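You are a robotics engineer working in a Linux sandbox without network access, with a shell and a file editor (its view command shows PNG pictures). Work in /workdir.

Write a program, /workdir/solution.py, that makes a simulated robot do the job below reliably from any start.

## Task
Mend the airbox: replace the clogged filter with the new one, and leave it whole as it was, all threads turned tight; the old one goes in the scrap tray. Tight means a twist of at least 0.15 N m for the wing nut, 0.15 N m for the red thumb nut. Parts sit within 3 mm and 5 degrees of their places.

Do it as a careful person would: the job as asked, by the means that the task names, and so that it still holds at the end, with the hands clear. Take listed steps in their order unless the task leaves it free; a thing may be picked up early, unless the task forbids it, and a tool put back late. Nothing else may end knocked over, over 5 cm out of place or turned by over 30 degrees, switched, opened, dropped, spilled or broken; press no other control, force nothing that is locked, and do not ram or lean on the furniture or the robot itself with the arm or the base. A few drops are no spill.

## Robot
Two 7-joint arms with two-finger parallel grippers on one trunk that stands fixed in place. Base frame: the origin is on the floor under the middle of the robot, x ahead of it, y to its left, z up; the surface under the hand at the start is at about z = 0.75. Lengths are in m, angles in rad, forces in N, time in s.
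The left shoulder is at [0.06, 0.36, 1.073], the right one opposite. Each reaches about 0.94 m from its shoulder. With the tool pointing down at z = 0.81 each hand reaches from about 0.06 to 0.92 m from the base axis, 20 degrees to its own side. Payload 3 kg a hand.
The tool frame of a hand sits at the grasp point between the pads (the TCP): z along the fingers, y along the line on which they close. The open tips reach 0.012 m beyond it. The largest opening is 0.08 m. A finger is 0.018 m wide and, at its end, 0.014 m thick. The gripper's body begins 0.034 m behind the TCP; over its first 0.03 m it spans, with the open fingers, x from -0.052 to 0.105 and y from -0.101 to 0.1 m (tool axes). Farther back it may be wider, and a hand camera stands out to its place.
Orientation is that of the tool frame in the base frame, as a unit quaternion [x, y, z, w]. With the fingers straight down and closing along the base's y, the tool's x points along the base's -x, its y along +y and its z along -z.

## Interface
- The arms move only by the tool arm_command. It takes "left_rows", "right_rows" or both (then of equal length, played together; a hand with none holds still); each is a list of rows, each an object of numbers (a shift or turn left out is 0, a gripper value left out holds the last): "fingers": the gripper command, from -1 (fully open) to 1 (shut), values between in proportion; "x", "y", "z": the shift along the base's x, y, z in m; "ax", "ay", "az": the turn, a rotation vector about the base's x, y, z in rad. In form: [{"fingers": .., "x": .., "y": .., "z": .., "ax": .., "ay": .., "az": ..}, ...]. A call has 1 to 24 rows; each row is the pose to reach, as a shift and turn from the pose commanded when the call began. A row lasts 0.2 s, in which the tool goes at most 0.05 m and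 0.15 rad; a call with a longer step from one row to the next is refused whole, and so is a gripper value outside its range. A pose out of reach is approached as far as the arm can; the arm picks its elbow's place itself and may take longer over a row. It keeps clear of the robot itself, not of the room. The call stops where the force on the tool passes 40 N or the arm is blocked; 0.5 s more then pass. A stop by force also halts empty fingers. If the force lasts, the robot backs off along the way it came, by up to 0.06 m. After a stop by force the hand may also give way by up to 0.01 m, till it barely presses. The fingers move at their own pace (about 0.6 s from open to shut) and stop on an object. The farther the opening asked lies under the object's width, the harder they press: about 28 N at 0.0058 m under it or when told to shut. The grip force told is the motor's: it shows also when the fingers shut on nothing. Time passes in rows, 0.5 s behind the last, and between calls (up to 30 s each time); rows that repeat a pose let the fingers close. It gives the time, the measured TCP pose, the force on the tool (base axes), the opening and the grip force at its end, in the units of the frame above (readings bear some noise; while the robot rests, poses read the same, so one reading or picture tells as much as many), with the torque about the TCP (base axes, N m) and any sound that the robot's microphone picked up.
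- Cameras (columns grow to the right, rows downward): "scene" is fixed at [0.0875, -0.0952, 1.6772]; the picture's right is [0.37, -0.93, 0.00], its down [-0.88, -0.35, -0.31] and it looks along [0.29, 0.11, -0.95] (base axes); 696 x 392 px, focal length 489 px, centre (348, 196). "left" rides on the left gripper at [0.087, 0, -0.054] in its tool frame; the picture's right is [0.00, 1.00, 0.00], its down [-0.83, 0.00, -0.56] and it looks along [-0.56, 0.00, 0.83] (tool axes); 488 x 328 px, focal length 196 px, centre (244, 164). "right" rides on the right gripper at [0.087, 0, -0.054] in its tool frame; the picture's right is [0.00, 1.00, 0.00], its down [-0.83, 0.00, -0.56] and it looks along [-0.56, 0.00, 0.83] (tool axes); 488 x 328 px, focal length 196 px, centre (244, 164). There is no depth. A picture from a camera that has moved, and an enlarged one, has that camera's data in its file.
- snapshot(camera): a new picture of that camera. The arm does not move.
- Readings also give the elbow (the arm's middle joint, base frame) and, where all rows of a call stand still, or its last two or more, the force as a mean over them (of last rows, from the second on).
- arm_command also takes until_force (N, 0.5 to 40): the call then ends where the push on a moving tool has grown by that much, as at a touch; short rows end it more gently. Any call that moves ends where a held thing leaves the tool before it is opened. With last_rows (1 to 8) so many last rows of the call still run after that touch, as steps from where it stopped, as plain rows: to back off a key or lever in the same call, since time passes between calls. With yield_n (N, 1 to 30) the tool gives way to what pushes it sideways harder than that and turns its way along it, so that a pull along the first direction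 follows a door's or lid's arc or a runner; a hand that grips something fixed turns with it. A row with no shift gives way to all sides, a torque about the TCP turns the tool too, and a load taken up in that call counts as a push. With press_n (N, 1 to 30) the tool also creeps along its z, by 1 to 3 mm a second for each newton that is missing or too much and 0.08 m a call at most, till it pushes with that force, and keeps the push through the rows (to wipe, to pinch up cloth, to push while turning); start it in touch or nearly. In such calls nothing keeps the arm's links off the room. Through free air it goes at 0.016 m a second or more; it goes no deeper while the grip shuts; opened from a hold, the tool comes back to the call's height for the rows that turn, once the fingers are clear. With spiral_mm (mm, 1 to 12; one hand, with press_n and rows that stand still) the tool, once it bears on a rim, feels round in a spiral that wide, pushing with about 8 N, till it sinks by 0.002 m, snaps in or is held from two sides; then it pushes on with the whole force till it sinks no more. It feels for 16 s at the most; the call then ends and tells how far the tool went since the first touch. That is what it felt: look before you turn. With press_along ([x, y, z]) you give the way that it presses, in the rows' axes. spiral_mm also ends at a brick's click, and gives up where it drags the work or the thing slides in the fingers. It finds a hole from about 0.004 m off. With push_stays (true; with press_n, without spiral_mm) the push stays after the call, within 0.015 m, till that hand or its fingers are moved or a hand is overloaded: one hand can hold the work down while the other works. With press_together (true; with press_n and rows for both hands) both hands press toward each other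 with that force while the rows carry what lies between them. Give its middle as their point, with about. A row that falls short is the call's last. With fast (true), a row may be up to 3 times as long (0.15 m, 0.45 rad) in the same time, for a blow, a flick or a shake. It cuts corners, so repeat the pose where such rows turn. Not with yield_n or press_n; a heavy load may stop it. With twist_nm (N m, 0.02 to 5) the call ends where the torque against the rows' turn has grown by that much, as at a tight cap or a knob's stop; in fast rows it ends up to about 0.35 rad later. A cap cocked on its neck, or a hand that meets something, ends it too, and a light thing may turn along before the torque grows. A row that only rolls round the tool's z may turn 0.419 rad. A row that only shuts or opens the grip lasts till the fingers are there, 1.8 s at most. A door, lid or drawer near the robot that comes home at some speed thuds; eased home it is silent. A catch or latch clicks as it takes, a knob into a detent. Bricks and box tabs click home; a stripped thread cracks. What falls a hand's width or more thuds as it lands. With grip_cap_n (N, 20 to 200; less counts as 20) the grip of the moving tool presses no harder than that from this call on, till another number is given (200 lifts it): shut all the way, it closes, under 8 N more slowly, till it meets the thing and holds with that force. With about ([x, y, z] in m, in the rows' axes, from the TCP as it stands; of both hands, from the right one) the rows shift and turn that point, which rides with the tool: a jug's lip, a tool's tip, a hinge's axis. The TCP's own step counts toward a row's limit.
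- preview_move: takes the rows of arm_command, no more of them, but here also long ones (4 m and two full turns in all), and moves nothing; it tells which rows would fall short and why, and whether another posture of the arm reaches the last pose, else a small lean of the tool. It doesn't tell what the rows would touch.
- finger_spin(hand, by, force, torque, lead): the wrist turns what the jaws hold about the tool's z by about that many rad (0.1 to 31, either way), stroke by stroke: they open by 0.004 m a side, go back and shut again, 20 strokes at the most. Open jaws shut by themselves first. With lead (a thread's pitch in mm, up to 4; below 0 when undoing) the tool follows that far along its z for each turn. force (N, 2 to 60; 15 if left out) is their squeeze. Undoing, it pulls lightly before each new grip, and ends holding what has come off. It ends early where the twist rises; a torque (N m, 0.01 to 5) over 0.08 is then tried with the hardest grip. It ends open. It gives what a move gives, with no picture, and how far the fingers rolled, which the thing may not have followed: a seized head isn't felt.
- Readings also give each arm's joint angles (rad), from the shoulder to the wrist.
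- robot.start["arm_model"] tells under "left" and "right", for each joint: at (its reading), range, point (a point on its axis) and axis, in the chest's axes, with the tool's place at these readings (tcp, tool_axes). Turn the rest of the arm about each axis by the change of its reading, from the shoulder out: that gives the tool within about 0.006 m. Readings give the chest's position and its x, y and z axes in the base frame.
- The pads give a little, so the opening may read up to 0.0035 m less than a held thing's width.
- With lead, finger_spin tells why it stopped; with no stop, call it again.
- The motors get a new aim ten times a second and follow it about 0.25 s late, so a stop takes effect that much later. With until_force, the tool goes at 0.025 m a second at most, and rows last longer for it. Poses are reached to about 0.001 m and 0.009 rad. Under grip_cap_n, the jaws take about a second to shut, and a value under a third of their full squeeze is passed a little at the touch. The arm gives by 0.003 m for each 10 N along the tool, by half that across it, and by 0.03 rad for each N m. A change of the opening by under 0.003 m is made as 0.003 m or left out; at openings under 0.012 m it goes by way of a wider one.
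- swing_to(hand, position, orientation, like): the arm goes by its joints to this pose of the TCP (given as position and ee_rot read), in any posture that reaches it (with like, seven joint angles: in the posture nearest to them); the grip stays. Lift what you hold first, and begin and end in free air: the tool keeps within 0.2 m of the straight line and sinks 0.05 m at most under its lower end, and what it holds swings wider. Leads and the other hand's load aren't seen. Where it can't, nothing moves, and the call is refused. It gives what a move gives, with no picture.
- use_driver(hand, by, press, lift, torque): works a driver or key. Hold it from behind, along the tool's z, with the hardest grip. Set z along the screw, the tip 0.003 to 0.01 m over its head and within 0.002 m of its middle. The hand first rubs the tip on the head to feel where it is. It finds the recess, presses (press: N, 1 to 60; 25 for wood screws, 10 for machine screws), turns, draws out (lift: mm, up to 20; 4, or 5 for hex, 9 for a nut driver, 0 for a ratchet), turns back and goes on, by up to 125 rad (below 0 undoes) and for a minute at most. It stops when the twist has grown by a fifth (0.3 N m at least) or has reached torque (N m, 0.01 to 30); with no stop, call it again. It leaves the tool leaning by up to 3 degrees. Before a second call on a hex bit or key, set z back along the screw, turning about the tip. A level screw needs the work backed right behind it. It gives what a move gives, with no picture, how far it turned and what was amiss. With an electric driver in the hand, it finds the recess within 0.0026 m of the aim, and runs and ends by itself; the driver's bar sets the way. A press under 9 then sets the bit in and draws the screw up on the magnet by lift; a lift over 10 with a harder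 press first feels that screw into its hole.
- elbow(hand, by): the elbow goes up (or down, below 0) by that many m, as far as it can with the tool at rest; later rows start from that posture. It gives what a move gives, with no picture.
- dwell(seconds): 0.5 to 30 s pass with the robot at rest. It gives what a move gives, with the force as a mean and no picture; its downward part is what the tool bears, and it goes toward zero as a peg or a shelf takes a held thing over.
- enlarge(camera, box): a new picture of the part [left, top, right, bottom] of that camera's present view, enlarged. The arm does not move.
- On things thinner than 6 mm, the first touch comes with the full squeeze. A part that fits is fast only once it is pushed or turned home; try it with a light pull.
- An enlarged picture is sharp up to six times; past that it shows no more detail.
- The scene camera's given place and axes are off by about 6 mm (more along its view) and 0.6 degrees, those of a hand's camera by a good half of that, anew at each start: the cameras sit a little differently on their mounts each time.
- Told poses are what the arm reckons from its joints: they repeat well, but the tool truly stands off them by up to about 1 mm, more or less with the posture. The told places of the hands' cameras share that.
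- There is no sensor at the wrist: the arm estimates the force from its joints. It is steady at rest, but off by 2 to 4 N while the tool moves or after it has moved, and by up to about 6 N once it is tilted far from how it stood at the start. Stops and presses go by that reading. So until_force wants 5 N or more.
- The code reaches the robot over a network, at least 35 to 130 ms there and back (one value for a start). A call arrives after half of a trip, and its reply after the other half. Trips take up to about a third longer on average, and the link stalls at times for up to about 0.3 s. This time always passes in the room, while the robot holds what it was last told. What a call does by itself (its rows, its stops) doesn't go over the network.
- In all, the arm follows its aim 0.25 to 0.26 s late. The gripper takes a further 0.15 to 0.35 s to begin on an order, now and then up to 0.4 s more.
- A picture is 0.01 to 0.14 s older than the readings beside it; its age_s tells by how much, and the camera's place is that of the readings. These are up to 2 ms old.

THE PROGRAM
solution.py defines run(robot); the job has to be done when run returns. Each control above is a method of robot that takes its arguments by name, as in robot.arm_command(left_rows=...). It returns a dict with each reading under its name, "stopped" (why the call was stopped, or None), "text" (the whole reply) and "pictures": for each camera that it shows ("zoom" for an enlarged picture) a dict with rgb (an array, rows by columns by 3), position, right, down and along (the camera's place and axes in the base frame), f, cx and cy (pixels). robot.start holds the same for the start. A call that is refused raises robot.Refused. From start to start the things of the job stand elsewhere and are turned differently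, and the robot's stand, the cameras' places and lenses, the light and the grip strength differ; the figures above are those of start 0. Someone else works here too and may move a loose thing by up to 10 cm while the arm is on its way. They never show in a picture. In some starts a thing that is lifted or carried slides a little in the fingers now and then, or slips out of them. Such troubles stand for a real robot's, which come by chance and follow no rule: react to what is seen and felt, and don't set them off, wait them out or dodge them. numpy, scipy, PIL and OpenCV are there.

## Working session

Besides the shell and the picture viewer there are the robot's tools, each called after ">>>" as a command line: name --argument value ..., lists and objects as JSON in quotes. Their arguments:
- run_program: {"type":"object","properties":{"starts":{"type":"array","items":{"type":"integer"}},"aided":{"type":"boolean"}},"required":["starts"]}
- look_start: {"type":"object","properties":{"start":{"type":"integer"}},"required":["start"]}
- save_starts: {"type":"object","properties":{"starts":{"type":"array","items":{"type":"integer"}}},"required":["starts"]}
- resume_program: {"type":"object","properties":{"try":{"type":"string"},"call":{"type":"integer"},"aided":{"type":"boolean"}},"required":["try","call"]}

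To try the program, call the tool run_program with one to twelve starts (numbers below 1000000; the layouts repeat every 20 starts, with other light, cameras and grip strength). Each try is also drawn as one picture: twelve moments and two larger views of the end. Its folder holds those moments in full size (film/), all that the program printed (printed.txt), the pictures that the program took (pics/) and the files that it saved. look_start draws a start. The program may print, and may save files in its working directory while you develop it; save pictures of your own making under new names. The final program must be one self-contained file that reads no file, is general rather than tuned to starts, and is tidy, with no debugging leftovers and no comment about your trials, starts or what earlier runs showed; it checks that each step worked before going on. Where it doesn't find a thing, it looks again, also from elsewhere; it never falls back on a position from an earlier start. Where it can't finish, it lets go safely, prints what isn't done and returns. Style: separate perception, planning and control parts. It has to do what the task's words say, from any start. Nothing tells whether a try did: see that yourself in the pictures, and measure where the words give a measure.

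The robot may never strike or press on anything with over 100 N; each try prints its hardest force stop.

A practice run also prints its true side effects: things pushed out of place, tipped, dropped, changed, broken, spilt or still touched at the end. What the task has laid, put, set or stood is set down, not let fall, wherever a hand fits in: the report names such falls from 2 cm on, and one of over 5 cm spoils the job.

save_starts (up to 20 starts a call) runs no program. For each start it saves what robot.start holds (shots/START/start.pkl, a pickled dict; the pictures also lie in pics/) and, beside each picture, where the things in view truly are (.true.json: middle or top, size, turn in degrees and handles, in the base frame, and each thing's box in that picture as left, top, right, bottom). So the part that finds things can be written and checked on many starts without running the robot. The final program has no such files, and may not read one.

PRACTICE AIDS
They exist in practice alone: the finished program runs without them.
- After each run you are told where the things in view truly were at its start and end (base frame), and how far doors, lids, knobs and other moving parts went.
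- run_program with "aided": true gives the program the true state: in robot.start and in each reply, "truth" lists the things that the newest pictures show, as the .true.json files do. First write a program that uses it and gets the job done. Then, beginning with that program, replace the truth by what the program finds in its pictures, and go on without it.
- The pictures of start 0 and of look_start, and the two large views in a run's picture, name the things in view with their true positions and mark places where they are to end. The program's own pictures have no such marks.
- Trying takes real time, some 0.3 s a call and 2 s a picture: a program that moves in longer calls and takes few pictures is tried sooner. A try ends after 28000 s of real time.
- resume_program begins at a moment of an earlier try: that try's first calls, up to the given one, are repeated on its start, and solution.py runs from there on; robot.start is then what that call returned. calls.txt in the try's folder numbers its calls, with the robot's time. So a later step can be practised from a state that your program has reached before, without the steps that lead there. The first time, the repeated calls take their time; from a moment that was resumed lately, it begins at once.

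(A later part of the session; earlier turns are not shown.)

```bash
cd /workdir && cat src/5_control.py; cat dev/spy.py
```

```text
# ----------------------------------------------------------------------------
# Control
# ----------------------------------------------------------------------------

FULL_OPENING = 0.08
ROLL_ROW = 0.405
WRIST_MIDDLE = -0.785
GIVE = 0.0003  # metres that the arm gives for each newton along the tool
ROLL_GIVE = 0.03  # radians that it gives for each newton metre


class Failure(Exception):
    """The job cannot go on."""


class Blocked(Failure):
    """There is no way to where the hand should go."""

    def __str__(self):
        return "no safe way for the hand"


class Slipped(Exception):
    """The held part has left the fingers."""


def steps(start, end, most):
    """Even steps from start (left out) to end."""
    return np.linspace(start, end, int(np.ceil(abs(end - start) / most)) + 1)[1:].tolist()


def finger_command(opening):
    return float(np.clip(1 - 2 * opening / FULL_OPENING, -1, 1))


class Arm:
    """One arm, with its last readings and the pose that it is commanded to (aim, aim_yaw)."""

    def __init__(self, robot, side):
        self.robot, self.side = robot, side
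        self.read(robot.start)
        self.aim, self.aim_yaw = self.pose, self.yaw

    def read(self, reply):
        def value(name):
            return np.array(reply[f"{self.side}_{name}"], float)

        self.pose = Pose(value("position"), Rotation.from_quat(value("ee_rot")).as_matrix())
        self.push, self.twist = value("contact_force")[2], value("moment")[2]
        self.opening, self.squeeze = float(value("grip_width")), float(value("grip_force"))
        self.stopped = reply.get("stopped")
        self.joints = q = value("joint angles")
        rough = (q[0] + q[2] - q[4] - q[6]) * (1 if self.side == "right" else -1)
        self.yaw = rough + wrap(self.pose.yaw - rough)
        self.middle_yaw = self.yaw + q[6] - WRIST_MIDDLE

    @property
    def place(self):
        """The aim as (x, y, z, yaw, pitch)."""
        pitch = pitch_of(self.aim)
        return np.r_[self.aim.p, self.aim_yaw, pitch * (abs(pitch) > 0.02)]

    def command(self, rows, goal, goal_yaw, **options):
        """Play the rows. True if they ran to their end."""
        self.read(self.robot.arm_command(**{f"{self.side}_rows": rows}, **options))
        self.aim, self.aim_yaw = goal, goal_yaw
        short = np.linalg.norm(self.pose.p - goal.p) > 0.012 or abs(self.yaw - goal_yaw) > 0.1
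        if self.stopped or short:
            self.aim, self.aim_yaw = self.pose, self.yaw
        return not (self.stopped or short)

    def wait(self, seconds):
        self.read(self.robot.dwell(seconds=seconds))

    def trust_readings(self):
        """In free air the hand stands at its aim: drop an aim that has strayed from the readings."""
        if np.abs(self.pose.p - self.aim.p).max() > 0.0013:
            self.aim, self.aim_yaw = self.pose, self.yaw

    def move(self, goal, step=0.035, **options):
        """Go straight to the place, in rows of at most step metres. True if nothing stopped the hand."""
        start, goal = self.place, np.asarray(goal, float)
        count = int(np.ceil(max(np.linalg.norm((goal - start)[:3]) / step, np.abs(goal - start)[3:].sum() / 0.135, 1)))
        places = np.linspace(start, goal, count + 1)[1:]
        for first in range(0, count, 20):
            rows = []
            for place in places[first:first + 20]:
                pose = hand_pose(place[:3], *place[3:])
                values = np.r_[pose.p - self.aim.p, turn_vector(pose.R @ self.aim.R.T)]
                rows.append(dict(zip(("x", "y", "z", "ax", "ay", "az"), values.tolist())))
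            if not self.command(rows, pose, place[3], **options):
                return False
        return True

    def settle_on(self, goal, **options):
        """Like move, but it makes up for how far the hand now stands beside its aim."""
        return self.move(goal + np.r_[np.clip(self.aim.p - self.pose.p, -0.0015, 0.0015), 0, 0], **options)

    def rise(self, height, step=0.015, **options):
        return self.move(raised(self.place, height), step, **options)

    def back_off(self, distance, step=0.015):
        return self.move(backed(self.place, distance), step)

    def roll(self, yaw):
        """Turn the hand about the upright through the TCP."""
        if self.place[4]:
            return self.move(np.r_[self.place[:3], yaw, self.place[4]])
        angle = yaw - self.aim_yaw
        rows = [{"az": a} for a in steps(0, angle, ROLL_ROW)]
        return abs(angle) < 1e-3 or self.command(rows, self.aim.moved(spin=(0, 0, angle)), yaw)

    @property
    def askew(self):
        """Has the upper arm wandered round its own axis? That costs reach."""
        return abs(self.joints[2]) > 1.0

    def keep_elbow_up(self):
        if abs(np.sin(self.joints[1]) * np.sin(self.joints[2])) > 0.12:
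            with suppress(self.robot.Refused):
                self.read(self.robot.elbow(hand=self.side, by=0.3))

    def straighten(self):
        """Go back to the posture with the elbow over the line from shoulder to hand. The hand strays a little on the way."""
        place = self.place * MIRROR[self.side]
        bearing = np.arctan2(*(place[:2] - SHOULDER)[::-1])
        like = [bearing, 0, 0, self.joints[3], 0, self.joints[5], bearing - place[3]]
        try:
            self.read(self.robot.swing_to(hand=self.side, position=self.aim.p.tolist(), like=np.array(like).tolist(),
                                          orientation=Rotation.from_matrix(self.aim.R).as_quat().tolist()))
        except self.robot.Refused:
            return
        self.aim, self.aim_yaw = self.pose, self.yaw

    def grip(self, opening):
        self.command([{"fingers": finger_command(opening)}], self.aim, self.aim_yaw)

    def regrip(self, opening, position, yaw, sweep=0.0, lean=0.0):
        """Go to the position, open, roll to the yaw, shut, and then roll by the sweep, leaning with that force; all in one call."""
        shift = dict(zip("xyz", (position - self.aim.p).tolist()))
        back, sink = yaw - self.aim_yaw, lean * GIVE
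        rows = [shift, {**shift, "fingers": finger_command(opening)}]
        rows += [{**shift, "az": a} for a in steps(0, back, ROLL_ROW)]
        rows += [{**shift, "az": back, "fingers": 1}]
        rows += [{**shift, "z": shift["z"] - sink, "az": a} for a in steps(back, back + sweep, ROLL_ROW)]
        return self.command(rows, Pose(position - sink * UP, turn((0, 0, back + sweep)) @ self.aim.R), yaw + sweep)

    def twist_through(self, angles, lean=None):
        """Roll through the angles, while the hand leans on the work with that force or keeps its height."""
        sink = 0.0 if lean is None else self.aim.p[2] - self.pose.p[2] + lean * GIVE
        return self.command([{"az": a, "z": -sink} for a in angles], self.aim.moved(-sink * UP, (0, 0, angles[-1])),
                            self.aim_yaw + angles[-1])

    def ease_off(self):
        """Stop leaning on the work."""
        self.twist_through([0.0], 0)

    def felt_twist(self):
        """The torque against a clockwise roll, but for an offset: from its reading and from how far the wrist lags."""
        return (self.twist + 2 * (self.yaw - self.aim_yaw) / ROLL_GIVE) / 3

    def feel_in(self, width):
        """Feel round with what the hand holds, which bears on a rim, in a spiral of that width, until it sinks in."""
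        self.command([{}, {}], self.aim, self.aim_yaw, press_n=8, spiral_mm=1000 * width)
        self.aim, self.aim_yaw = self.pose, self.yaw


class Pilot:
    """Moves the working hand clear of all that is known, and watches over what it holds."""

    def __init__(self, arm, world):
        self.arm, self.world = arm, world

    def grips(self, part):
        """Do the fingers stand on something that may be the part?"""
        if part.spread:
            return abs(self.arm.opening - part.width) < 0.0035
        return 0.004 < self.arm.opening < part.ready - 0.004

    def checked(self, went):
        """Pass on how a move ended, unless the held part is gone."""
        part = self.world.held
        if part and not (self.grips(part) and (part.spread or self.arm.squeeze > 10)):
            self.arm.wait(1.5)
            if not self.grips(part):
                raise Slipped
        return went

    def follow(self, way):
        """Go from place to place, in short legs between which the elbow is kept up."""
        arm = self.arm
        for corner in way:
            if np.linalg.norm(corner[:3] - arm.aim.p) < 0.01 and abs(corner[3] - arm.aim_yaw) > 0.5 and not arm.place[4]:
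                if not self.checked(arm.roll(corner[3])):
                    return False
            start = arm.place
            leg = 0.08 if max(abs(start[4]), abs(corner[4])) > 0.15 else 0.36
            length = max(np.linalg.norm((corner - start)[:3]), np.abs(corner - start)[3:].sum() / 4.5)
            for share in steps(0, 1, leg / length) if length > 0.0005 else ():
                if not self.checked(arm.move(start + share * (corner - start), step=0.03)):
                    return False
                arm.keep_elbow_up()
                arm.trust_readings()
        return True

    def try_travel(self, goal):
        """Go to the place over or round all that is known. False if there is no way."""
        arm, world, goal = self.arm, self.world, np.array(goal, float)
        if (np.abs(goal - arm.place) < (0.012, 0.012, 0.012, 0.1, 0.1)).all() and self.follow([goal]):
            return True
        for margin in (0.015, 0.03, 0.05):
            way = route(world, world.obstacles(), hand_balls(arm.opening, world.held, world.hold), arm.place, goal, margin)
            if way is None:
                return False
            if self.follow(way):
                return True
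        return False

    def start_afresh(self):
        """Go up into free air and straighten the arm there."""
        if not self.try_travel(free_air(self.world)):
            self.checked(self.arm.rise(0.04, until_force=15))
            self.try_travel(free_air(self.world))
        if self.arm.pose.p[2] > BENCH + 0.2:
            self.arm.straighten()
            note("straightened", self.arm.joints)

    def travel_to_any(self, goals):
        """Go to the first of the places to which there is a way. Gives its number."""
        for afresh in (False, True):
            if afresh:
                self.start_afresh()
            for k, goal in enumerate(goals):
                if self.try_travel(goal):
                    return k
        raise Blocked

    def travel(self, goal):
        self.travel_to_any([goal])



# ---- dev only ----
import pickle, traceback, time
np.set_printoptions(precision=2, suppress=True, linewidth=200)
class Spy:
    def __init__(s, robot):
        s.r = robot; s.start = robot.start; s.Refused = robot.Refused; s.n = 0; s.truth = robot.start.get('truth') or []; s.f = open('log.txt', 'w'); s.t = 0; s.T = {}
    def log(s, *a): print(*a, file=s.f, flush=True)
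    def __getattr__(s, name):
        def call(**kw):
            s.n += 1
            r = getattr(s.r, name)(**kw)
            for p in (r.get('pictures') or {}).values(): p['tag'] = s.n
            if 'truth' in r and name == 'snapshot':
                s.truth = r['truth']; stale(s)
                for t in s.truth:
                    if 'centre' in t and any(k in t['name'] for k in ('tray', 'leaflet', 'filter housing')):
                        o = s.T.get(t['name'])
                        if o and np.abs(np.subtract(o['centre'], t['centre'])).max() > 0.008: s.log('   MOVED', s.n, t['name'], o['centre'], o['yaw'], t['centre'], t['yaw'])
                        s.T[t['name']] = t
            if 'right_position' in r:
                s.t = r['t']; o = {k: v for k, v in kw.items() if not k.endswith('rows')}
                g = lambda k: r[('left_' if 'left_rows' in kw or kw.get('hand') == 'left' else 'right_') + k]
                s.log(f"  c{s.n} t{r['t']:.0f} n{len(kw.get('right_rows', []))} {o or ''} p{g('position')} y{Pose(R=Rotation.from_quat(g('ee_rot')).as_matrix()).yaw:.2f} F{g('contact_force')} Mz{g('moment')[2]} w{g('grip_width')} g{g('grip_force')} q{g('joint angles')[1]:.1f},{g('joint angles')[2]:.1f}", short(r['stopped']), r.get('heard') or '')
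            return r
        return call
STALE = set(); LOST = [None]
def stale(s):
    w = JOB.world
    for th in w.parts + [w.tray, w.housing]:
        if th.pose is None: continue
        t = truth_of(th, th.pose.p)
        if t and ('thumb' not in th.name or sum('thumb' in x['name'] for x in s.truth) == 2):
            d = np.linalg.norm(np.array(t['centre'][:2]) - th.pose.p[:2]); key = (th.name, round(t['centre'][0], 2), round(t['centre'][1], 2))
            if d > 0.022 and not (th.pose.p[2] == BENCH and th is LOST[0]) and key not in STALE: STALE.add(key); s.log(f'STALE c{s.n}', th.name, th.pose.p[:2], '->', t['centre'], t['yaw'], t['tilt'])
STATES = {}
def checkpoint(k):
    w = JOB.world; pk = lambda p: p and (p.p.tolist(), p.R.tolist())
    STATES[k] = dict(n=SPY.n, t=SPY.t, things={t.name: pk(t.pose) for t in w.parts + [w.housing, w.tray, w.leaflet]}, corner=pk(w.corner), inside=[p.name for p in w.inside],
                     error=pk(JOB.camera.error), aim=pk(JOB.arm.aim), aim_yaw=float(JOB.arm.aim_yaw))
    pickle.dump(STATES, open('states.pkl', 'wb'))
def restore(st):
    w = JOB.world; T = {t.name: t for t in w.parts + [w.housing, w.tray, w.leaflet]}; un = lambda p: p and Pose(*p)
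    for n, p in st['things'].items(): T[n].pose = un(p)
    w.corner, w.inside, JOB.camera.error, JOB.arm.aim, JOB.arm.aim_yaw = un(st['corner']), [T[n] for n in st['inside']], un(st['error']), un(st['aim']), st['aim_yaw']
def short(t):
    import re
    return 'STOP ' + re.sub(r'stopped in |\(right hand\)|the | on tool', '', t)[:60] if t else ''
SPY = None; REC = []
KEY = {'cover': 'cover', 'housing': 'filter housing', 'scrap tray': 'scrap tray'}
def truth_of(thing, near):
    key = KEY.get(thing.name, 'thumb' if 'thumb' in thing.name else thing.name)
    c = [t for t in SPY.truth if key in t['name'] and 'centre' in t]
    return min(c, key=lambda t: np.linalg.norm(np.array(t['centre'])[:2] - near[:2]), default=None)
def note(what, *a, peek=False):
    out = []; thing = None
    if what == 'STEP': checkpoint(a[0])
    if what == "SLIPPED": LOST[0] = a[0]
    if what == "grip": LOST[0] = None
    for x in a:
        if isinstance(x, Thing): thing = x; out.append(x.name)
        elif isinstance(x, Pose) and thing is not None and x is a[1]:
            t = truth_of(thing, x.p); mid = x.apply((0.014 * (thing.name == "housing"), 0, (thing.model.height if thing.name != "housing" else .09) / 2))
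            out.append(f"at{np.round(x.p, 4).tolist()} yaw{np.degrees(x.yaw):.1f}" + (f" err{(mid - t['centre']) * 1000} tyaw{t['yaw'] + 90} tilt{t['tilt']}" if t else ''))
        elif isinstance(x, Pose): out.append(f"p{x.p * 1000} r{np.degrees(turn_vector(x.R @ DOWN))}")
        elif isinstance(x, float): out.append(f"{x:.4f}")
        else: out.append(str(x))
    if peek and SPY.start.get('truth') is not None:
        SPY.snapshot(camera='right'); t = truth_of(thing, JOB.arm.pose.p); h = truth_of(JOB.world.housing, JOB.arm.pose.p)
        out.append(f"T{t and (t['centre'], t['yaw'], t['tilt'])} H{h and (h['centre'][:2], h['yaw'])}")
    SPY.log(f"{what} c{SPY.n}", *out)
_vi = View.__init__
def _view_init(self, picture, *a, **k):
    _vi(self, picture, *a, **k)
    if 'tag' in picture:
        names = {id(t.model): t.name for t in JOB.world.parts + [JOB.world.housing, JOB.world.tray, JOB.world.leaflet]}
        pk = lambda L: [(names.get(id(m), 'fingers'), p.p, p.R) for m, p in L]
        REC.append(dict(tag=picture['tag'], err=(JOB.camera.error.p, JOB.camera.error.R), opening=JOB.arm.opening, riders=pk(self.riders), others=pk(self.blockers[len(self.riders):]), truth=SPY.truth))
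View.__init__ = _view_init
_ji = Job.__init__
def _job_init(self, robot):
    global JOB
    JOB = self; _ji(self, robot); self.arm, self.camera = self.handler.arm, self.handler.eyes.camera
Job.__init__ = _job_init
_run = run
def run(robot):
    global SPY
    SPY = Spy(robot); t0 = time.process_time()
    try: _run(SPY)
    except Exception:
        SPY.log(traceback.format_exc()); print(traceback.format_exc()[-300:])
    pickle.dump(REC, open('views.pkl', 'wb')); print(f'cpu {time.process_time() - t0:.0f}')
```

```bash
cd /workdir && sed -n 1,400p src/6_job.py
```

```text
# ----------------------------------------------------------------------------
# Looking: where the camera goes, and what its pictures tell about the world
# ----------------------------------------------------------------------------

SURVEY = [(0.42, -0.2, 1.1, 0, 0.3), (0.42, 0.03, 1.1, 0, 0.3), (0.36, -0.1, 1.15, 0, 0.15), (0.48, 0.12, 1.1, 0.5, 0.3),
          (0.4, -0.18, 1.12, -0.5, 0.3)]
SEEN = 0.48  # the least likeness of a thing that is really there


class Eyes:
    def __init__(self, camera, pilot):
        self.camera, self.pilot, self.arm, self.world = camera, pilot, pilot.arm, pilot.world

    def view(self):
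        world, tool = self.world, self.arm.pose
        riders = [(fingers_model(self.arm.opening), tool)]
        if world.held:
            riders.append((world.held.model, tool * world.hold))
        return self.camera.view(riders, [(thing.model, pose) for thing, pose in world.obstacles()])

    def survey(self):
        """Find the closed box, calibrate the camera on it, and find all else on the bench."""
        arm, world = self.arm, self.world
        for count in (2, 5, 5):
            arm.move(np.r_[arm.aim.p[:2], 1.12, 0, 0])
            views = []
            for place in SURVEY[:count]:
                arm.move(place)
                views.append(self.view())
            box, score = find_closed_box(world.cover.model, views)
            if score > SEEN and self.calibrate_on(box, views) and self.find_surroundings(views):
                for part in world.parts:
                    if part is not world.new_filter:
                        world.put_inside(part)
                return
        raise Failure("the airbox, the new filter and the tray were not all found")

    def calibrate_on(self, box, far_views):
        arm, world = self.arm, self.world
        views = {0: list(far_views), 1: [], 2: []}
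        for y, z, quarters in ((0, 0.18, 0), (0, 0.09, 0), (0, 0.09, 2), (0, 0.09, 1), (STUD_Y, 0.07, 0), (-STUD_Y, 0.07, 0)):
            yaw = box.yaw + quarters * np.pi / 2
            if abs(yaw - arm.aim_yaw) > 1:
                arm.roll(yaw)
            arm.move(np.r_[box.apply((0, y, z)), yaw, 0])
            view = self.view()
            views[quarters] += [view, self.camera.close_up(view, box.apply((0, 0, 0.02)), 0.045)]
        error, box, score = calibrate(views[0], views[2], views[1], world.cover.model, box)
        note("calibrated", error.p * 1000, score)
        if score > 0.27:
            self.camera.error, world.housing.pose = error, box.moved((0, 0, -RIM))
        return score > 0.27

    def find_surroundings(self, views):
        world, box = self.world, self.world.housing.pose
        tray, tray_score = find_coloured(world.tray.model, views, BENCH)
        new_filter, filter_score = find_coloured(world.new_filter.model, views, BENCH)
        if min(tray_score, filter_score) < SEEN:
            return False
        corner, corner_score = find_bench_corner(views, box, tray)
        leaflet, leaflet_score = search(world.leaflet.model, views, Pose(box.p + (0.28, 0, 0)), 0.18, 0.35)
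        note("surroundings", tray_score, filter_score, corner_score, leaflet_score)
        world.tray.pose, world.new_filter.pose, world.corner, world.leaflet.pose = tray, new_filter, corner, leaflet
        return True

    def close_ups(self, view, thing, pose):
        """The view, with enlarged pictures of what tells most about the thing's place."""
        world = self.world
        if thing is world.housing:
            balls = [(pose.apply((0, y, 0.076)), 0.02) for y in (-STUD_Y, STUD_Y)]
        elif thing is world.cover:
            balls = [(pose.apply((0, 0, 0.02)), 0.04)]
        else:
            balls = [(pose.apply((0, 0, 0.7 * thing.model.height)), thing.model.radius + 0.008)] * (thing is not world.tray)
        return [view] + [self.camera.close_up(view, *ball) for ball in balls if view.shows(ball[0])]

    def sight(self, thing, view=None, span=0.012, swing=0.35):
        """Look for the thing on its level, near where it is thought to be, and note its pose. True if it is seen."""
        world, view = self.world, view or self.view()

        def stud_unseen(pose):
            tips = pose.apply([(0, y, SIDE_STUD_TOP) for y in (-STUD_Y, STUD_Y)])
            return float(thing is world.housing and not view.sample(view.clear(), tips).all())

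        def near(views, guess):
            return search(thing.model, views, guess, 0.004, 0.003 / thing.model.radius, 0.0005)

        wide = search(thing.model, [view], thing.pose, span, np.pi if thing is world.wing_nut else swing, handicap=stud_unseen)
        pose, score = max(wide, near([view], thing.pose), key=lambda f: f[1])
        if score > 0.2:
            pose, score = near(self.close_ups(view, thing, pose), pose)
        note("sight", thing, pose, score)
        unmoved = np.linalg.norm(pose.p - thing.pose.p) < 0.003 and abs(wrap(pose.yaw - thing.pose.yaw)) < 0.03
        seen = score > SEEN - 0.12 * unmoved
        if seen:
            world.update(thing, pose)
        return seen

    def locate(self, thing, view=None):
        """Update the thing's pose. True if it was where it was thought to be, so that the hand has not moved."""
        if self.sight(thing, view):
            return True
        self.hunt(thing)
        return False

    def check_box(self):
        """See where the box stands now."""
        box = self.world.housing.pose
        self.pilot.travel((*box.apply((0.02, 0, 0.17)), box.yaw, 0))
        if not self.sight(self.world.box, span=0.02):
            self.hunt(self.world.box)

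    def hunt(self, thing):
        """Look from several places for a thing that is not where it was, or may not lie as it did."""
        world = self.world
        note("HUNT", thing)
        if thing in (world.box, world.housing, world.tray):
            found = self.hunt_standing(thing)
        elif thing in world.inside:
            found = self.hunt_standing(world.box) and self.examine(thing, thing.middle) or self.hunt_part(thing)
        else:
            found = self.hunt_part(thing)
        if not found:
            raise Failure(f"the {thing.name} was not found")

    def hunt_standing(self, thing):
        """For a thing that can only have been shifted and turned on the bench."""
        return any(self.pilot.try_travel(place) and self.sight(thing, span=0.13, swing=np.pi)
                   for place in plan_lookouts(self.world, thing, thing.middle, (0.19, 0.24))[:4])

    def hunt_part(self, part):
        """For a part that may lie anywhere and anyhow."""
        tried = []
        for place, point in plan_search(self.world, part):
            for clue in self.clues(part, self.view(), point)[:3] if self.pilot.try_travel(place) else ():
                if sum(np.linalg.norm(clue - other) < 0.016 + 0.3 * part.model.radius for other in tried) < 2:
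                    tried.append(clue)
                    if self.examine(part, clue):
                        return True
        return False

    def patches(self, part, view, z):
        """Places on the level z where the view shows patches of the part's colour that nothing known accounts for."""
        known = [(thing.model, pose) for thing, pose in self.world.obstacles(part) if thing is not self.world.tray]
        area = np.pi * part.model.radius ** 2
        return blobs(view, part.model.tint, z, 0.04 * area, 4 * area, known)

    def clues(self, part, view, point):
        """Where the view, which looks at the point, suggests the middle of the part; likeliest first."""
        world, model = self.world, part.model.detailed
        if model.tint:
            hits = [world.first_hit(view.pose.p, place, part) for place in self.patches(part, view, BENCH + model.middle[2])]
            clues = [view.at_height(view.project(hit), hit[2] + model.middle[2]) if thing else hit
                     for hit, thing in hits if thing is not world.leaflet]
            clues = sorted((c for c in clues if world.has_room_for(part, c)), key=lambda c: np.linalg.norm(c - point))
        else:
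            bench = np.r_[point[:2], BENCH]
            levels = [(bench, 0.16, [0.002]), (world.seat(part).p, 0.09, [0, 0.008, 0.016]),
                      (bench, 0.07, np.arange(0.012, world.top_near(point, model.radius + 0.04, part) - BENCH + 0.013, 0.01))]
            found = [search_lying(model, [view], base + model.middle, model.rests[:1], span, heights, 0.004,
                                  lambda pose: world.has_room_for(part, pose.apply(model.middle)))
                     for base, span, heights in levels if view.shows(base)]
            found.sort(key=lambda f: 0.7 * np.linalg.norm((f[0].p - point)[:2]) - f[1])
            clues = [pose.apply(model.middle) for pose, score in found if score > 0.2]
        note("clues", part, np.round(clues, 3).tolist(), peek=True)
        return clues

    def examine(self, part, point):
        """Look at the point from two sides for the part, however it lies, and note its pose. True if it is there."""
        world, model, views, marks = self.world, part.model.detailed, [], []
        span, sure = 0.012 + 0.3 * model.radius, 0.6 if model.tint else 0.44 if part is world.cover else 0.53
        for place in plan_lookouts(world, part, point, model.radius + np.array([0.08, 0.12, 0.17]))[:6]:
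            if len(views) < 2 and self.pilot.try_travel(place):
                view = self.view()
                near = [p for p in self.patches(part, view, point[2]) if np.linalg.norm(p - point) < 0.05] if part in world.nuts else []
                marks.append(near[0] if near else point)
                views.append(self.camera.close_up(view, (marks[-1] + point) / 2, model.radius + span + np.linalg.norm(marks[-1] - point) / 2))
        if not views:
            return False
        seen, miss = crossing([view.pose.p for view in views], marks)
        if len(views) == 2 and miss < 0.005 and np.linalg.norm(seen - point) < 0.06:
            point = seen
        for _ in range(2):
            pose, score = search_lying(model, views, point, model.rests, span, np.arange(-0.6, 0.61, 0.15) * span,
                                       max(0.0015, model.radius / 30), partial(world.could_lie, part))
            note("examined", part, pose, pose.tilt, point.round(4).tolist(), score)
            if score < 0.7 * sure or np.abs(pose.apply(model.middle) - point).max() < 0.5 * span:
                break
            point = pose.apply(model.middle)
        if score < sure:
            return False
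        if pose.tilt < 0.15:
            flat = Pose.level(*pose.p[:2], BENCH if abs(pose.p[2] - BENCH) < 0.003 else pose.p[2], pose.yaw)
            flat = refine(model, flat, views, ON_A_LEVEL if model.symmetry else ON_A_LEVEL_ROUND, 0.001)
            if likeness(model, flat, views)[0] > score - 0.04:
                pose = flat
        world.found(part, pose)
        return True

    def measure_hold(self, view):
        """Find how the part lies in the fingers. True if it is seen there."""
        world, tool = self.world, self.arm.pose
        part = world.held
        views = self.close_ups(view, part, tool * world.hold)
        rolls = (-0.15, 0, 0.15) if part is world.wing_nut else [0]
        for span in (0.006, 0.016):
            pose, score = search_in_hand(part.model, views, tool, world.hold, rolls, span)
            note("hold", part, pose, score, tool.inverse() * pose)
            if score > SEEN:
                world.hold = tool.inverse() * pose
                return True
        return False

    def measure_stud(self, view, tip):
        pose, score = search(stud_model(), [self.camera.close_up(view, tip, 0.01)], Pose(tip), 0.003, step=0.0003)
        note("stud", (pose.p - tip) * 1000, score)
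        return pose.p if score > SEEN else tip

    def rise_of(self, nut):
        """How far the nut stands over its seat, seen from over it and after a quarter turn; None if it is not on its stud."""
        arm, seat = self.arm, Pose((*nut.pose.p[:2], self.world.seat(nut).p[2]), nut.pose.R)
        views = self.close_ups(self.view(), nut, seat)
        arm.roll(arm.aim_yaw + np.copysign(np.pi / 2, arm.middle_yaw - arm.aim_yaw))
        views += self.close_ups(self.view(), nut, seat)
        pose, score = search_on_stud(nut.model, views, seat, np.pi / 2)
        note("rise", nut, pose, score, pose.p[2] - seat.p[2])
        if score < SEEN or np.linalg.norm((pose.p - self.world.seat(nut).p)[:2]) > 0.004:
            return None
        nut.pose = pose
        return pose.p[2] - seat.p[2]


# ----------------------------------------------------------------------------
# Handling: taking parts, setting them down and fitting them
# ----------------------------------------------------------------------------


class Hand:
    """Takes parts from where they were last seen, and sets them down by feel."""

    def __init__(self, pilot):
        self.pilot, self.arm, self.world = pilot, pilot.arm, pilot.world
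        self.in_doubt = False  # whether the held part may lie in the fingers otherwise than thought

    def hover_over(self, part, failed=()):
        """Bring the hand to a little short of the best grip that it can get to. Gives that grip."""
        grips = [place for place, _ in plan_grips(self.world, part, failed)[:8]]
        if not grips:
            raise Failure(f"the {part.name} lies where the hand cannot get at it")
        return grips[self.pilot.travel_to_any([backed(grip, HOVER) for grip in grips])]

    def close_in(self, grip):
        """Go on to the grip with the fingers ready. True if the hand got there; else it has gone back."""
        arm = self.arm
        if arm.roll(grip[3]) and arm.move(backed(grip, 0.022), step=0.005, until_force=8):
            arm.settle_on(grip, step=0.004, until_force=8)
        if np.linalg.norm(arm.pose.p - grip[:3]) < 0.003:
            return True
        arm.move(backed(grip, HOVER))
        return False

    def grasp(self, part):
        """Grip the part and lift it clear. True if it is in the fingers; else the hand has gone back."""
        arm, world = self.arm, self.world
        arm.grip(part.width + 0.009 if part.spread else 0.0)
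        if not self.pilot.grips(part):
            arm.grip(part.ready)
            arm.back_off(HOVER)
            return False
        under_studs = BENCH + MIDDLE_STUD_TOP - part.model.lowest(part.pose)
        lift = max(0.025, (under_studs + 0.012) * world.over_box(part.pose.p))
        self.in_doubt = part.pose.tilt > 0.15 or abs(arm.opening - part.width) > 0.0035
        world.take(part, gripped(part, arm.pose.inverse() * part.pose))
        self.pilot.checked(arm.back_off(lift, step=0.012))
        return True

    def let_go(self, level):
        """Open the fingers and rise. The part is taken to stand upright on the level, where it was left."""
        arm, world = self.arm, self.world
        part, pose = world.held, arm.pose * world.hold
        part.pose, world.held = Pose.level(*pose.p[:2], level, pose.yaw), None
        arm.grip(0.008 if part.spread else part.ready)
        arm.rise(HOVER)

    def gap_over(self, level):
        return self.world.held.model.lowest(self.arm.pose * self.world.hold) - level

    def press_down(self, level):
        """Lower the held part until it bears. Gives how far it then is over the level."""
        arm, checked = self.arm, self.pilot.checked
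        if self.gap_over(level) < 0.006 or checked(arm.rise(0.004 - self.gap_over(level), 0.005, until_force=7)):
            checked(arm.rise(-0.0045 - self.gap_over(level), 0.0013, until_force=6))
        return self.gap_over(level)

    def set_down(self, point, yaw, tolerance=0.004):
        """Set the held part down on the point. True if it bore at just that height."""
        arm, world = self.arm, self.world
        self.pilot.travel(raised(setting_place(world.held, world.hold, point, yaw), 0.035))
        gap = self.press_down(point[2])
        if gap > tolerance:
            self.pilot.checked(arm.rise(0.01))
            gap = self.press_down(point[2])
        note("down", world.held, gap, arm.place.round(3).tolist(), (arm.pose * world.hold).tilt)
        if gap > tolerance:
            self.pilot.checked(arm.rise(HOVER))
            raise Blocked
        self.let_go(point[2])
        return gap < 0.004

    def park(self, avoid=()):
        """Set the held part down on a free spot. True if it stands there."""
        part, tried = self.world.held, []
        while len(tried) < 4 and (spot := plan_parking(self.world, [*avoid, *tried])):
            try:
                return self.set_down(*spot, tolerance=0.004 + 0.007 * len(tried))
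            except Blocked:
                if self.world.held is None:
                    raise
                tried.append((spot[0], 0.07))
        raise Failure(f"there is no room to put the {part.name} down")

    def withdraw(self):
        """Set down what the hand still holds, and take the hand clear."""
        arm, world = self.arm, self.world
        if world.held:
            with suppress(Failure, Slipped):
                self.park()
        if world.held:
            arm.rise(BENCH - arm.pose.p[2], 0.005, until_force=7)
            self.let_go(BENCH)
        elif arm.squeeze > 10:
            arm.grip(arm.opening + 0.012)
        if world.corner is None or not self.pilot.try_travel(RESTS[arm.side]):
            arm.rise(max(BENCH + 0.24 - arm.pose.p[2], 0), until_force=15)

    def fetch(self, part):
        """Bring the part to where the other hand, which waits meanwhile, gets at it."""
        world = self.world
        other, world.side = world.side, self.arm.side
        try:
            self.arm.grip(part.ready)
            if self.close_in(self.hover_over(part)) and self.grasp(part):
                if part in world.nuts:  # laid down as it is held: an upright hand needs least room
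                    world.hold = part.usual_hold()
                self.park()
        except Slipped:
            self.let_go(BENCH)
        finally:
            self.withdraw()
            world.side = other


class Handler(Hand):
    """The working hand, which looks before and after all that it does. Its helper is the other hand."""

    def __init__(self, eyes, helper):
        super().__init__(eyes.pilot)
        self.eyes, self.helper = eyes, helper

    def make_room(self, part):
        """While the hand cannot get at the part, move a neighbour aside or have the helper fetch it."""
        for _ in range(3):
            if plan_grips(self.world, part):
                return
            if other := in_the_way(self.world, part):
                note("MAKE ROOM", other)
                self.set_aside(other, [(part.middle, 0.11 + other.model.radius)])
            else:
                note("MAKE ROOM helper")
                self.pilot.travel(RESTS[self.arm.side])
                self.helper.fetch(part)
                self.eyes.hunt(part)

    def reach_for(self, part, failed, roll=0.0):
        """Find the part and bring the open fingers round it. Gives the grip; those that do not work are added to the failed."""
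        arm, eyes, hunted = self.arm, self.eyes, bool(failed)
        for _ in range(6):
            self.make_room(part)
            if abs(arm.opening - part.ready) > 0.003:
                arm.grip(part.ready)
            if arm.askew:
                self.pilot.start_afresh()
            self.hover_over(part, failed)
            if part.pose.tilt > 0.05 or eyes.sight(part) or hunted:
                grip = self.hover_over(part, failed) + (0, 0, 0, roll, 0)
                note("grip", part, grip.round(3).tolist())
                if self.close_in(grip):
                    return grip
                failed.append(grip)
            eyes.hunt(part)
            hunted = True
        raise Failure(f"the hand did not get round the {part.name}")

    def pick(self, part):
        failed = []
        for _ in range(4):
            grip = self.reach_for(part, failed)
            if self.grasp(part):
                return
```

```bash
cd /workdir && sed -n 400,760p src/6_job.py
```

```text
                return
            failed.append(grip)
            self.eyes.hunt(part)
        raise Failure(f"the {part.name} could not be gripped")

    def set_down(self, point, yaw, tolerance=0.004):
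        """Set the held part down on the point, and see how it lies. True if it stands there as it was set."""
        world, eyes = self.world, self.eyes
        part = world.held
        self.pilot.travel(raised(setting_place(part, world.hold, point, yaw), HOVER))
        sure = eyes.measure_hold(eyes.view()) and not self.in_doubt and abs(upright_pitch(world.hold)) < 0.3
        if super().set_down(point, yaw, tolerance) and sure:
            return eyes.locate(part)
        if not eyes.examine(part, part.middle):
            eyes.hunt(part)
        return False

    def scrap(self):
        """Set the held part into the tray. True if it is seen in there."""
        world, eyes = self.world, self.eyes
        part, tray = world.held, world.tray
        for _ in range(4):
            self.pilot.travel((*tray.pose.p[:2], BENCH + 0.11, 0, 0))
            try:
                if eyes.locate(tray):
                    self.set_down(tray.pose.p + 0.004 * UP, 0.0)
                    eyes.locate(tray)
                    return world.in_tray(part)
            except Blocked:
                if world.held is None:
                    raise
        raise Failure(f"the {part.name} does not go into the tray")

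    def aim_at_stud(self):
        """Bring the held part over its stud, and measure both. Gives the stud's tip, or None if the part hides too much."""
        world, eyes = self.world, self.eyes
        part = world.held
        for _ in range(5):
            box = world.housing.pose
            over = world.stud_tip(part) + (box.R @ (0.08, 0, 0.05) if part is world.cover else 0.025 * UP)
            self.pilot.travel((*over + world.hold.p[2] * UP, box.yaw, 0))
            view = eyes.view()
            if not eyes.sight(world.box, view):
                if part is world.cover:
                    return None
                eyes.hunt(world.box)
            elif abs(wrap(world.housing.pose.yaw - box.yaw)) < 0.1:
                eyes.measure_hold(view)
                tip = world.stud_tip(part)
                return eyes.measure_stud(view, tip) if part in world.nuts else tip
        raise Failure("the box does not stay in its place")

    def fit(self, level):
        """Put the held part over its stud and lower it to the level. False if it does not go on as it is held."""
        arm, world, checked = self.arm, self.world, self.pilot.checked
        part = world.held
        for spiral in (0.0015, 0.0025, 0.0035):
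            tip = self.aim_at_stud() if fit_for_stud(part, world.hold) else None
            if tip is None or not fit_for_stud(part, world.hold):
                return False
            yaw = world.housing.pose.yaw - wrap((Pose(R=DOWN) * world.hold).yaw, np.pi) * (part is world.cover)
            place = setting_place(part, world.hold, tip, yaw)
            checked(arm.move(raised(place, 0.018)))
            entered = (checked(arm.move(raised(place, 0.009), until_force=8))
                       and checked(arm.settle_on(raised(place, 0.003), until_force=8))
                       and checked(arm.settle_on(raised(place, -0.004), until_force=6, step=0.0015)))
            gap = self.press_down(level) if entered else self.gap_over(level)
            note("fit", part, gap, (arm.pose.p - place[:3])[:2] * 1000)
            if gap > 0.002:
                checked(arm.feel_in(spiral))
                gap = self.gap_over(level) if self.gap_over(level) < 0.002 else self.press_down(level)
                note("felt", part, gap, (arm.pose.p - place[:3])[:2] * 1000)
            if -0.0035 < gap < 0.002:
                return True
            checked(arm.rise(place[2] + 0.015 - arm.aim.p[2], 0.01))
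        return False

    def install(self):
        """Fit the held part, or else set it aside to take it afresh. True if it is seen in its place."""
        world, eyes = self.world, self.eyes
        part = world.held
        level = world.seat(part).p[2] + LOOSE * (part in world.nuts)
        if self.in_doubt or not self.fit(level):
            self.in_doubt = True
            self.park()
            eyes.check_box()
            return False
        self.let_go(level)
        world.put_inside(part, part.pose)
        if part in world.nuts and eyes.rise_of(part) is None:
            eyes.hunt(part)
        elif part not in world.nuts:
            eyes.locate(part)
        return part in world.inside and abs(part.pose.p[2] - level) < 0.003

    def carry(self, part, deliver, good_enough=lambda: False):
        """Take the part and deliver it; take it again where that fails, unless it has come to lie well enough."""
        for _ in range(10):
            try:
                self.pick(part)
                if deliver():
                    return
            except Slipped:
                note("SLIPPED", part, self.arm.pose.p, peek=True)
                self.let_go(BENCH)
                self.eyes.hunt(part)
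            if good_enough():
                return
        raise Failure(f"the {part.name} could not be put in its place")

    def set_aside(self, part, avoid=()):
        world = self.world
        self.carry(part, partial(self.park, avoid), lambda: not avoid and part not in world.inside and stands_free(world, part))


# ----------------------------------------------------------------------------
# Threads
# ----------------------------------------------------------------------------

PITCH = 0.001 / (2 * np.pi)  # metres that a nut travels for each radian
LOOSE = 0.0062  # how high a nut lies over its seat when it is off the thread
SEATED = 0.0035  # the most that a seated nut may seem to stand over its seat
TIGHT = 0.15


class Spanner:
    """Turns nuts with the fingers. The box stands loose on the bench, so the hand leans on it while it twists hard."""

    def __init__(self, handler):
        self.handler, self.eyes, self.arm, self.world = handler, handler.eyes, handler.arm, handler.world

    def reach(self, nut):
        """Bring the fingers round the nut. The wing nut is turned by its hub, with the wings between the fingers."""
        self.handler.reach_for(nut, [], np.pi / 2 * nut.flat_sided)

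    def grip_point(self, nut, rise):
        return np.r_[nut.pose.p[:2], self.world.seat(nut).p[2] + nut.grip_z + np.clip(rise, 0, LOOSE)]

    def stroke(self, nut, way):
        """The hand's yaw at the start of the next stroke, and its sweep; way is 1 to undo, -1 to do up."""
        arm = self.arm
        if not nut.flat_sided:
            return arm.middle_yaw - 2 * way, 4.0 * way
        start = arm.middle_yaw - 0.8 * way
        start += wrap(arm.aim_yaw - start, np.pi)
        return start, arm.middle_yaw + way * np.pi / 2 - start

    def leave(self, nut):
        """Let go of the nut, and see where the box and the nut now are. Gives its rise, which is endless if it is off its stud."""
        arm = self.arm
        arm.grip(nut.ready)
        arm.rise(HOVER)
        yaw = arm.aim_yaw + np.pi / 2
        self.eyes.check_box()
        nut.pose = Pose.level(*nut.pose.p, yaw)
        for _ in range(3):
            self.handler.hover_over(nut)
            rise = self.eyes.rise_of(nut)
            if rise is not None:
                return rise
            self.eyes.hunt(nut)
            if nut not in self.world.inside:
                return np.inf
        raise Failure(f"the {nut.name} is not seen on its stud")

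    def pull(self):
        """The force that it takes to raise the gripped nut a little."""
        arm = self.arm
        before = arm.push
        arm.rise(0.004, 0.002)
        force = before - arm.push
        arm.rise(-0.004, 0.002)
        return force

    def unscrew(self, nut):
        """Turn the nut through the thread's whole length, until it looks and feels loose on its stud."""
        arm = self.arm
        for attempt in range(4):
            self.reach(nut)
            rise, (start, sweep) = 0.0, self.stroke(nut, 1)
            going = (arm.regrip(nut.ready, self.grip_point(nut, rise), start)
                     and arm.twist_through([0.0] + steps(0, 0.6, 0.08) + steps(0.6, sweep, 0.3), 15))
            arm.ease_off()
            while going and (rise := rise + sweep * PITCH) < LOOSE + 6 * PITCH:
                start, sweep = self.stroke(nut, 1)
                going = arm.regrip(nut.ready, self.grip_point(nut, rise + 2 * PITCH), start, sweep)
            pull = self.pull() if going else np.inf
            note("pull", nut, pull)
            if self.leave(nut) > LOOSE - 0.002 and (pull < 5 + 0.5 * attempt or nut not in self.world.inside):
                return
        raise Failure(f"the {nut.name} does not come loose")

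    def run_down(self, nut, rise, until):
        """Spin the free nut down to that rise, or until it resists. False if a stroke was stopped."""
        arm, felt = self.arm, []
        while rise > until + 0.3 * PITCH and not (len(felt) > 2 and min(felt[-2:]) > np.median(felt[:-2]) + 0.18):
            start, sweep = self.stroke(nut, -1)
            sweep = max(sweep, (until - rise) / PITCH)
            point = self.grip_point(nut, rise - 2 * PITCH)
            if rise < LOOSE - 2 * PITCH:
                going = arm.regrip(nut.ready, point, start, sweep, lean=4)
            else:
                going = arm.regrip(nut.ready, point, start) and arm.twist_through([0.0] + steps(0, sweep, 0.25), 6)
            if not going:
                return False
            rise += sweep * PITCH
            felt.append(arm.felt_twist())
        note("spun", nut, np.round(felt, 2).tolist(), arm.push)
        arm.ease_off()
        return True

    def idle_twists(self, nut):
        """What the twist reads while the open hand rolls as it does in tightening."""
        arm, felt = self.arm, []
        arm.grip(nut.ready)
        for _ in range(6):
            arm.twist_through([-0.08] * 2)
            felt.append(arm.felt_twist())
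        arm.roll(arm.aim_yaw + 0.48)
        return felt

    def take_hold(self, nut, rise):
        """Grip the nut afresh for tightening. Gives how far the hand can then roll."""
        self.arm.ease_off()
        start, sweep = self.stroke(nut, -1)
        self.arm.regrip(nut.ready, self.grip_point(nut, rise), start)
        return 0.4 - sweep

    def tighten(self, nut, rise):
        """Turn the nut in small steps until it resists. Gives the twist that it then bears."""
        arm, idle = self.arm, self.idle_twists(nut)
        felt, twists, zero, left = [], np.zeros(4), np.median(idle), 0.0
        while rise > -8 * PITCH and np.sum(twists > 0.1) < 20 and twists[-4:].mean() < (0.27 if nut.flat_sided else 0.19):
            if left <= 0:
                left = self.take_hold(nut, rise)
            angle = 0.07 if twists[-1] > 0.08 else 0.14
            if not arm.twist_through([-angle] * 2, 11):
                break
            rise, left = rise - angle * PITCH, left - angle
            felt.append(arm.felt_twist())
            zero = np.median(idle + felt[:-8])
            twists = np.r_[np.zeros(4), felt - zero]
            note("step", nut, rise / PITCH, twists[-1], arm.twist, arm.push, arm.pose.p[2], peek=twists[-1] > 0.08)
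            if arm.pose.p[2] < self.grip_point(nut, rise)[2] - 0.002:
                if not nut.flat_sided and twists[-3:].mean() > 0.08:
                    break
                left = 0.0
        twist = twists[-4:].mean()
        if not nut.flat_sided and twist < 0.26:
            twist = max(twist, self.wring(nut, zero))
        arm.ease_off()
        return twist

    def wring(self, nut, zero):
        """The last of the turn for a round nut. The pads pass on more twist the less the hand leans, and most in a brisk roll."""
        arm, twists = self.arm, []
        self.take_hold(nut, 0.0)
        for lean in (8, 7, 6, 5, 4, 3, 3):
            arm.twist_through([-0.08] * 2, lean)
            twists.append(arm.felt_twist() - zero)
            note("step", nut, 99.0, twists[-1], arm.twist, arm.push, arm.pose.p[2], peek=True)
            if len(twists) > 3 and np.mean(twists[-4:]) > 0.25:
                break
        else:
            arm.twist_through([-0.25] * 2, 4)
            note("brisk", nut)
        return np.mean(twists[-4:])

    def screw_down(self, nut):
        """Gives the twist that the nut was tightened to, or None if it has to be put on its stud again."""
        rise, margin = LOOSE, 3.5 * PITCH
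        for _ in range(4):
            self.reach(nut)
            twist = self.tighten(nut, min(rise, margin)) if self.run_down(nut, rise, margin) else 0.0
            note("done", nut, twist, peek=True)
            rise, margin = max(self.leave(nut), 0.0), 16 * PITCH
            if nut not in self.world.inside:
                return None
            if twist > TIGHT + 0.02:
                if rise < SEATED:
                    return twist
                self.unscrew(nut)
                return None
        if rise > SEATED:
            raise Failure(f"the {nut.name} does not screw down")
        return twist


# ----------------------------------------------------------------------------
# The job
# ----------------------------------------------------------------------------


class Job:
    """The right hand does the work; the left one waits aside until it has to fetch something."""

    def __init__(self, robot):
        self.robot, self.world = robot, World()
        right, left = (Pilot(Arm(robot, side), self.world) for side in ("right", "left"))
        self.handler = Handler(Eyes(Camera(robot, "right"), right), Hand(left))
        self.spanner = Spanner(self.handler)

    def get_ready(self):
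        """Take the left arm out of the way, and look the bench over."""
        left = self.handler.helper.arm
        left.move(np.r_[left.aim.p[:2], RESTS["left"][2], left.aim_yaw, 0])
        left.move(RESTS["left"])
        self.handler.eyes.survey()

    def take_off(self, part):
        if part in self.world.nuts:
            self.spanner.unscrew(part)
        self.handler.set_aside(part)

    def scrap(self, part):
        self.handler.carry(part, self.handler.scrap)

    def put_on(self, part):
        self.handler.carry(part, self.handler.install)

    def screw_on(self, nut):
        for _ in range(3):
            self.put_on(nut)
            twist = self.spanner.screw_down(nut)
            if twist is not None:
                print(f"The {nut.name} bears {twist:.2f} N m" + ("." if twist >= TIGHT else ", so it may not be tight."))
                return
        raise Failure(f"the {nut.name} does not take its thread")

    def steps(self):
        """(what is to be done, how, with which part), in order."""
        world = self.world
        off = (*world.thumb_nuts, world.cover, world.wing_nut, world.plate)
        on = (world.new_filter, world.plate, world.wing_nut, world.cover, *world.thumb_nuts)
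        return ([("find the parts", self.get_ready)]
                + [(f"take off the {part.name}", partial(self.take_off, part)) for part in off]
                + [("put the clogged filter in the tray", partial(self.scrap, world.old_filter))]
                + [(f"fit the {part.name}", partial(self.screw_on if part in world.nuts else self.put_on, part)) for part in on])

    def run(self):
        to_do = self.steps()
        try:
            while to_do:
                note("STEP", 13 - len(to_do))
                to_do[0][1]()
                del to_do[0]
            print("The airbox is mended.")
        except Exception as trouble:
            note("TROUBLE", traceback.format_exc())
            print(f"Stopped: {trouble}. Not done: {'; '.join(words for words, _ in to_do)}.")
        with suppress(Failure, self.robot.Refused):
            self.handler.withdraw()


def run(robot):
    Job(robot).run()
```

```bash
cd /workdir && ls runs 2>/dev/null | tail -3; ls | head -30; cat dev/ed.py; grep -h "^surroundings" $(ls -d */03[0-9]_start*/ 2>/dev/null | sed 's/$/log.txt/') 2>/dev/null | awk '{print $2, $5, $6}' | sort -k2 -n | head -5; grep -rh "MOVED" --include=log.txt . | grep -i leaflet | head
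```

```text
037_start90
038_start90
039_start90
dev
pics
runs
shots
solution.py
src
start0
import os; os.chdir('/workdir')
G,M,V,P,C,J=['src/'+f for f in ('1_geometry.py','2_models.py','3_perception.py','4_planning.py','5_control.py','6_job.py')]
def sub(path, old, new, count=1):
    s = open(path).read()
    assert old in s, (path, old[:60])
    open(path, 'w').write(s.replace(old, new, count))
def block(path, start, end, new):
    s = open(path).read(); a = s.index(start); b = s.index(end, a + 1)
    open(path, 'w').write(s[:a] + new + s[b:])
c28 0.4027 0.7468
c28 0.4291 0.7320
c28 0.4800 0.7099
c28 0.4839 0.6244
c28 0.4846 0.6663
   MOVED 757 airbox leaflet [0.656, 0.054, 0.883] -86.0 [0.716, 0.041, 0.883] -100.0
   MOVED 529 airbox leaflet [0.701, 0.099, 0.883] -93.0 [0.709, 0.099, 0.883] -92.0
   MOVED 259 airbox leaflet [0.667, -0.066, 0.883] -102.0 [0.683, -0.07, 0.883] -102.0
```

```bash
cd /workdir && grep -r "^surroundings" --include=log.txt runs/02* runs/03* | awk '{print $1, $2, $3,$4,$5, $6}' > /tmp/s.txt; wc -l /tmp/s.txt; sort -k5 -n /tmp/s.txt | head -4; sort -k6 -n /tmp/s.txt | head -4; awk '$2!="c28"' /tmp/s.txt; grep -r "MOVED" --include=log.txt runs | grep -i leaflet; pip list 2>/dev/null | grep -i -E "flake|lint|vulture|ruff"
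```

```text
72 /tmp/s.txt
runs/025_start50/log.txt:surroundings c28 0.8522 0.9262 0.3691 0.6978
runs/029_start70/log.txt:surroundings c28 0.8350 0.8915 0.3738 0.6302
runs/023_start30/log.txt:surroundings c28 0.8339 0.9250 0.3876 0.7230
runs/035_start90/log.txt:surroundings c28 0.8289 0.9083 0.4027 0.7468
runs/029_start64/log.txt:surroundings c28 0.8458 0.9112 0.7282 0.4433
runs/023_start35/log.txt:surroundings c28 0.8655 0.8228 0.9273 0.4752
runs/030_start84/log.txt:surroundings c28 0.8573 0.9205 0.8457 0.4863
runs/028_start55/log.txt:surroundings c28 0.8371 0.8584 0.9270 0.4912
runs/028_start56/log.txt:surroundings c60 0.8510 0.9111 0.7878 0.6878
runs/025_start41/log.txt:   MOVED 757 airbox leaflet [0.656, 0.054, 0.883] -86.0 [0.716, 0.041, 0.883] -100.0
runs/015_start5/log.txt:   MOVED 529 airbox leaflet [0.701, 0.099, 0.883] -93.0 [0.709, 0.099, 0.883] -92.0
runs/029_start69/log.txt:   MOVED 259 airbox leaflet [0.667, -0.066, 0.883] -102.0 [0.683, -0.07, 0.883] -102.0
```

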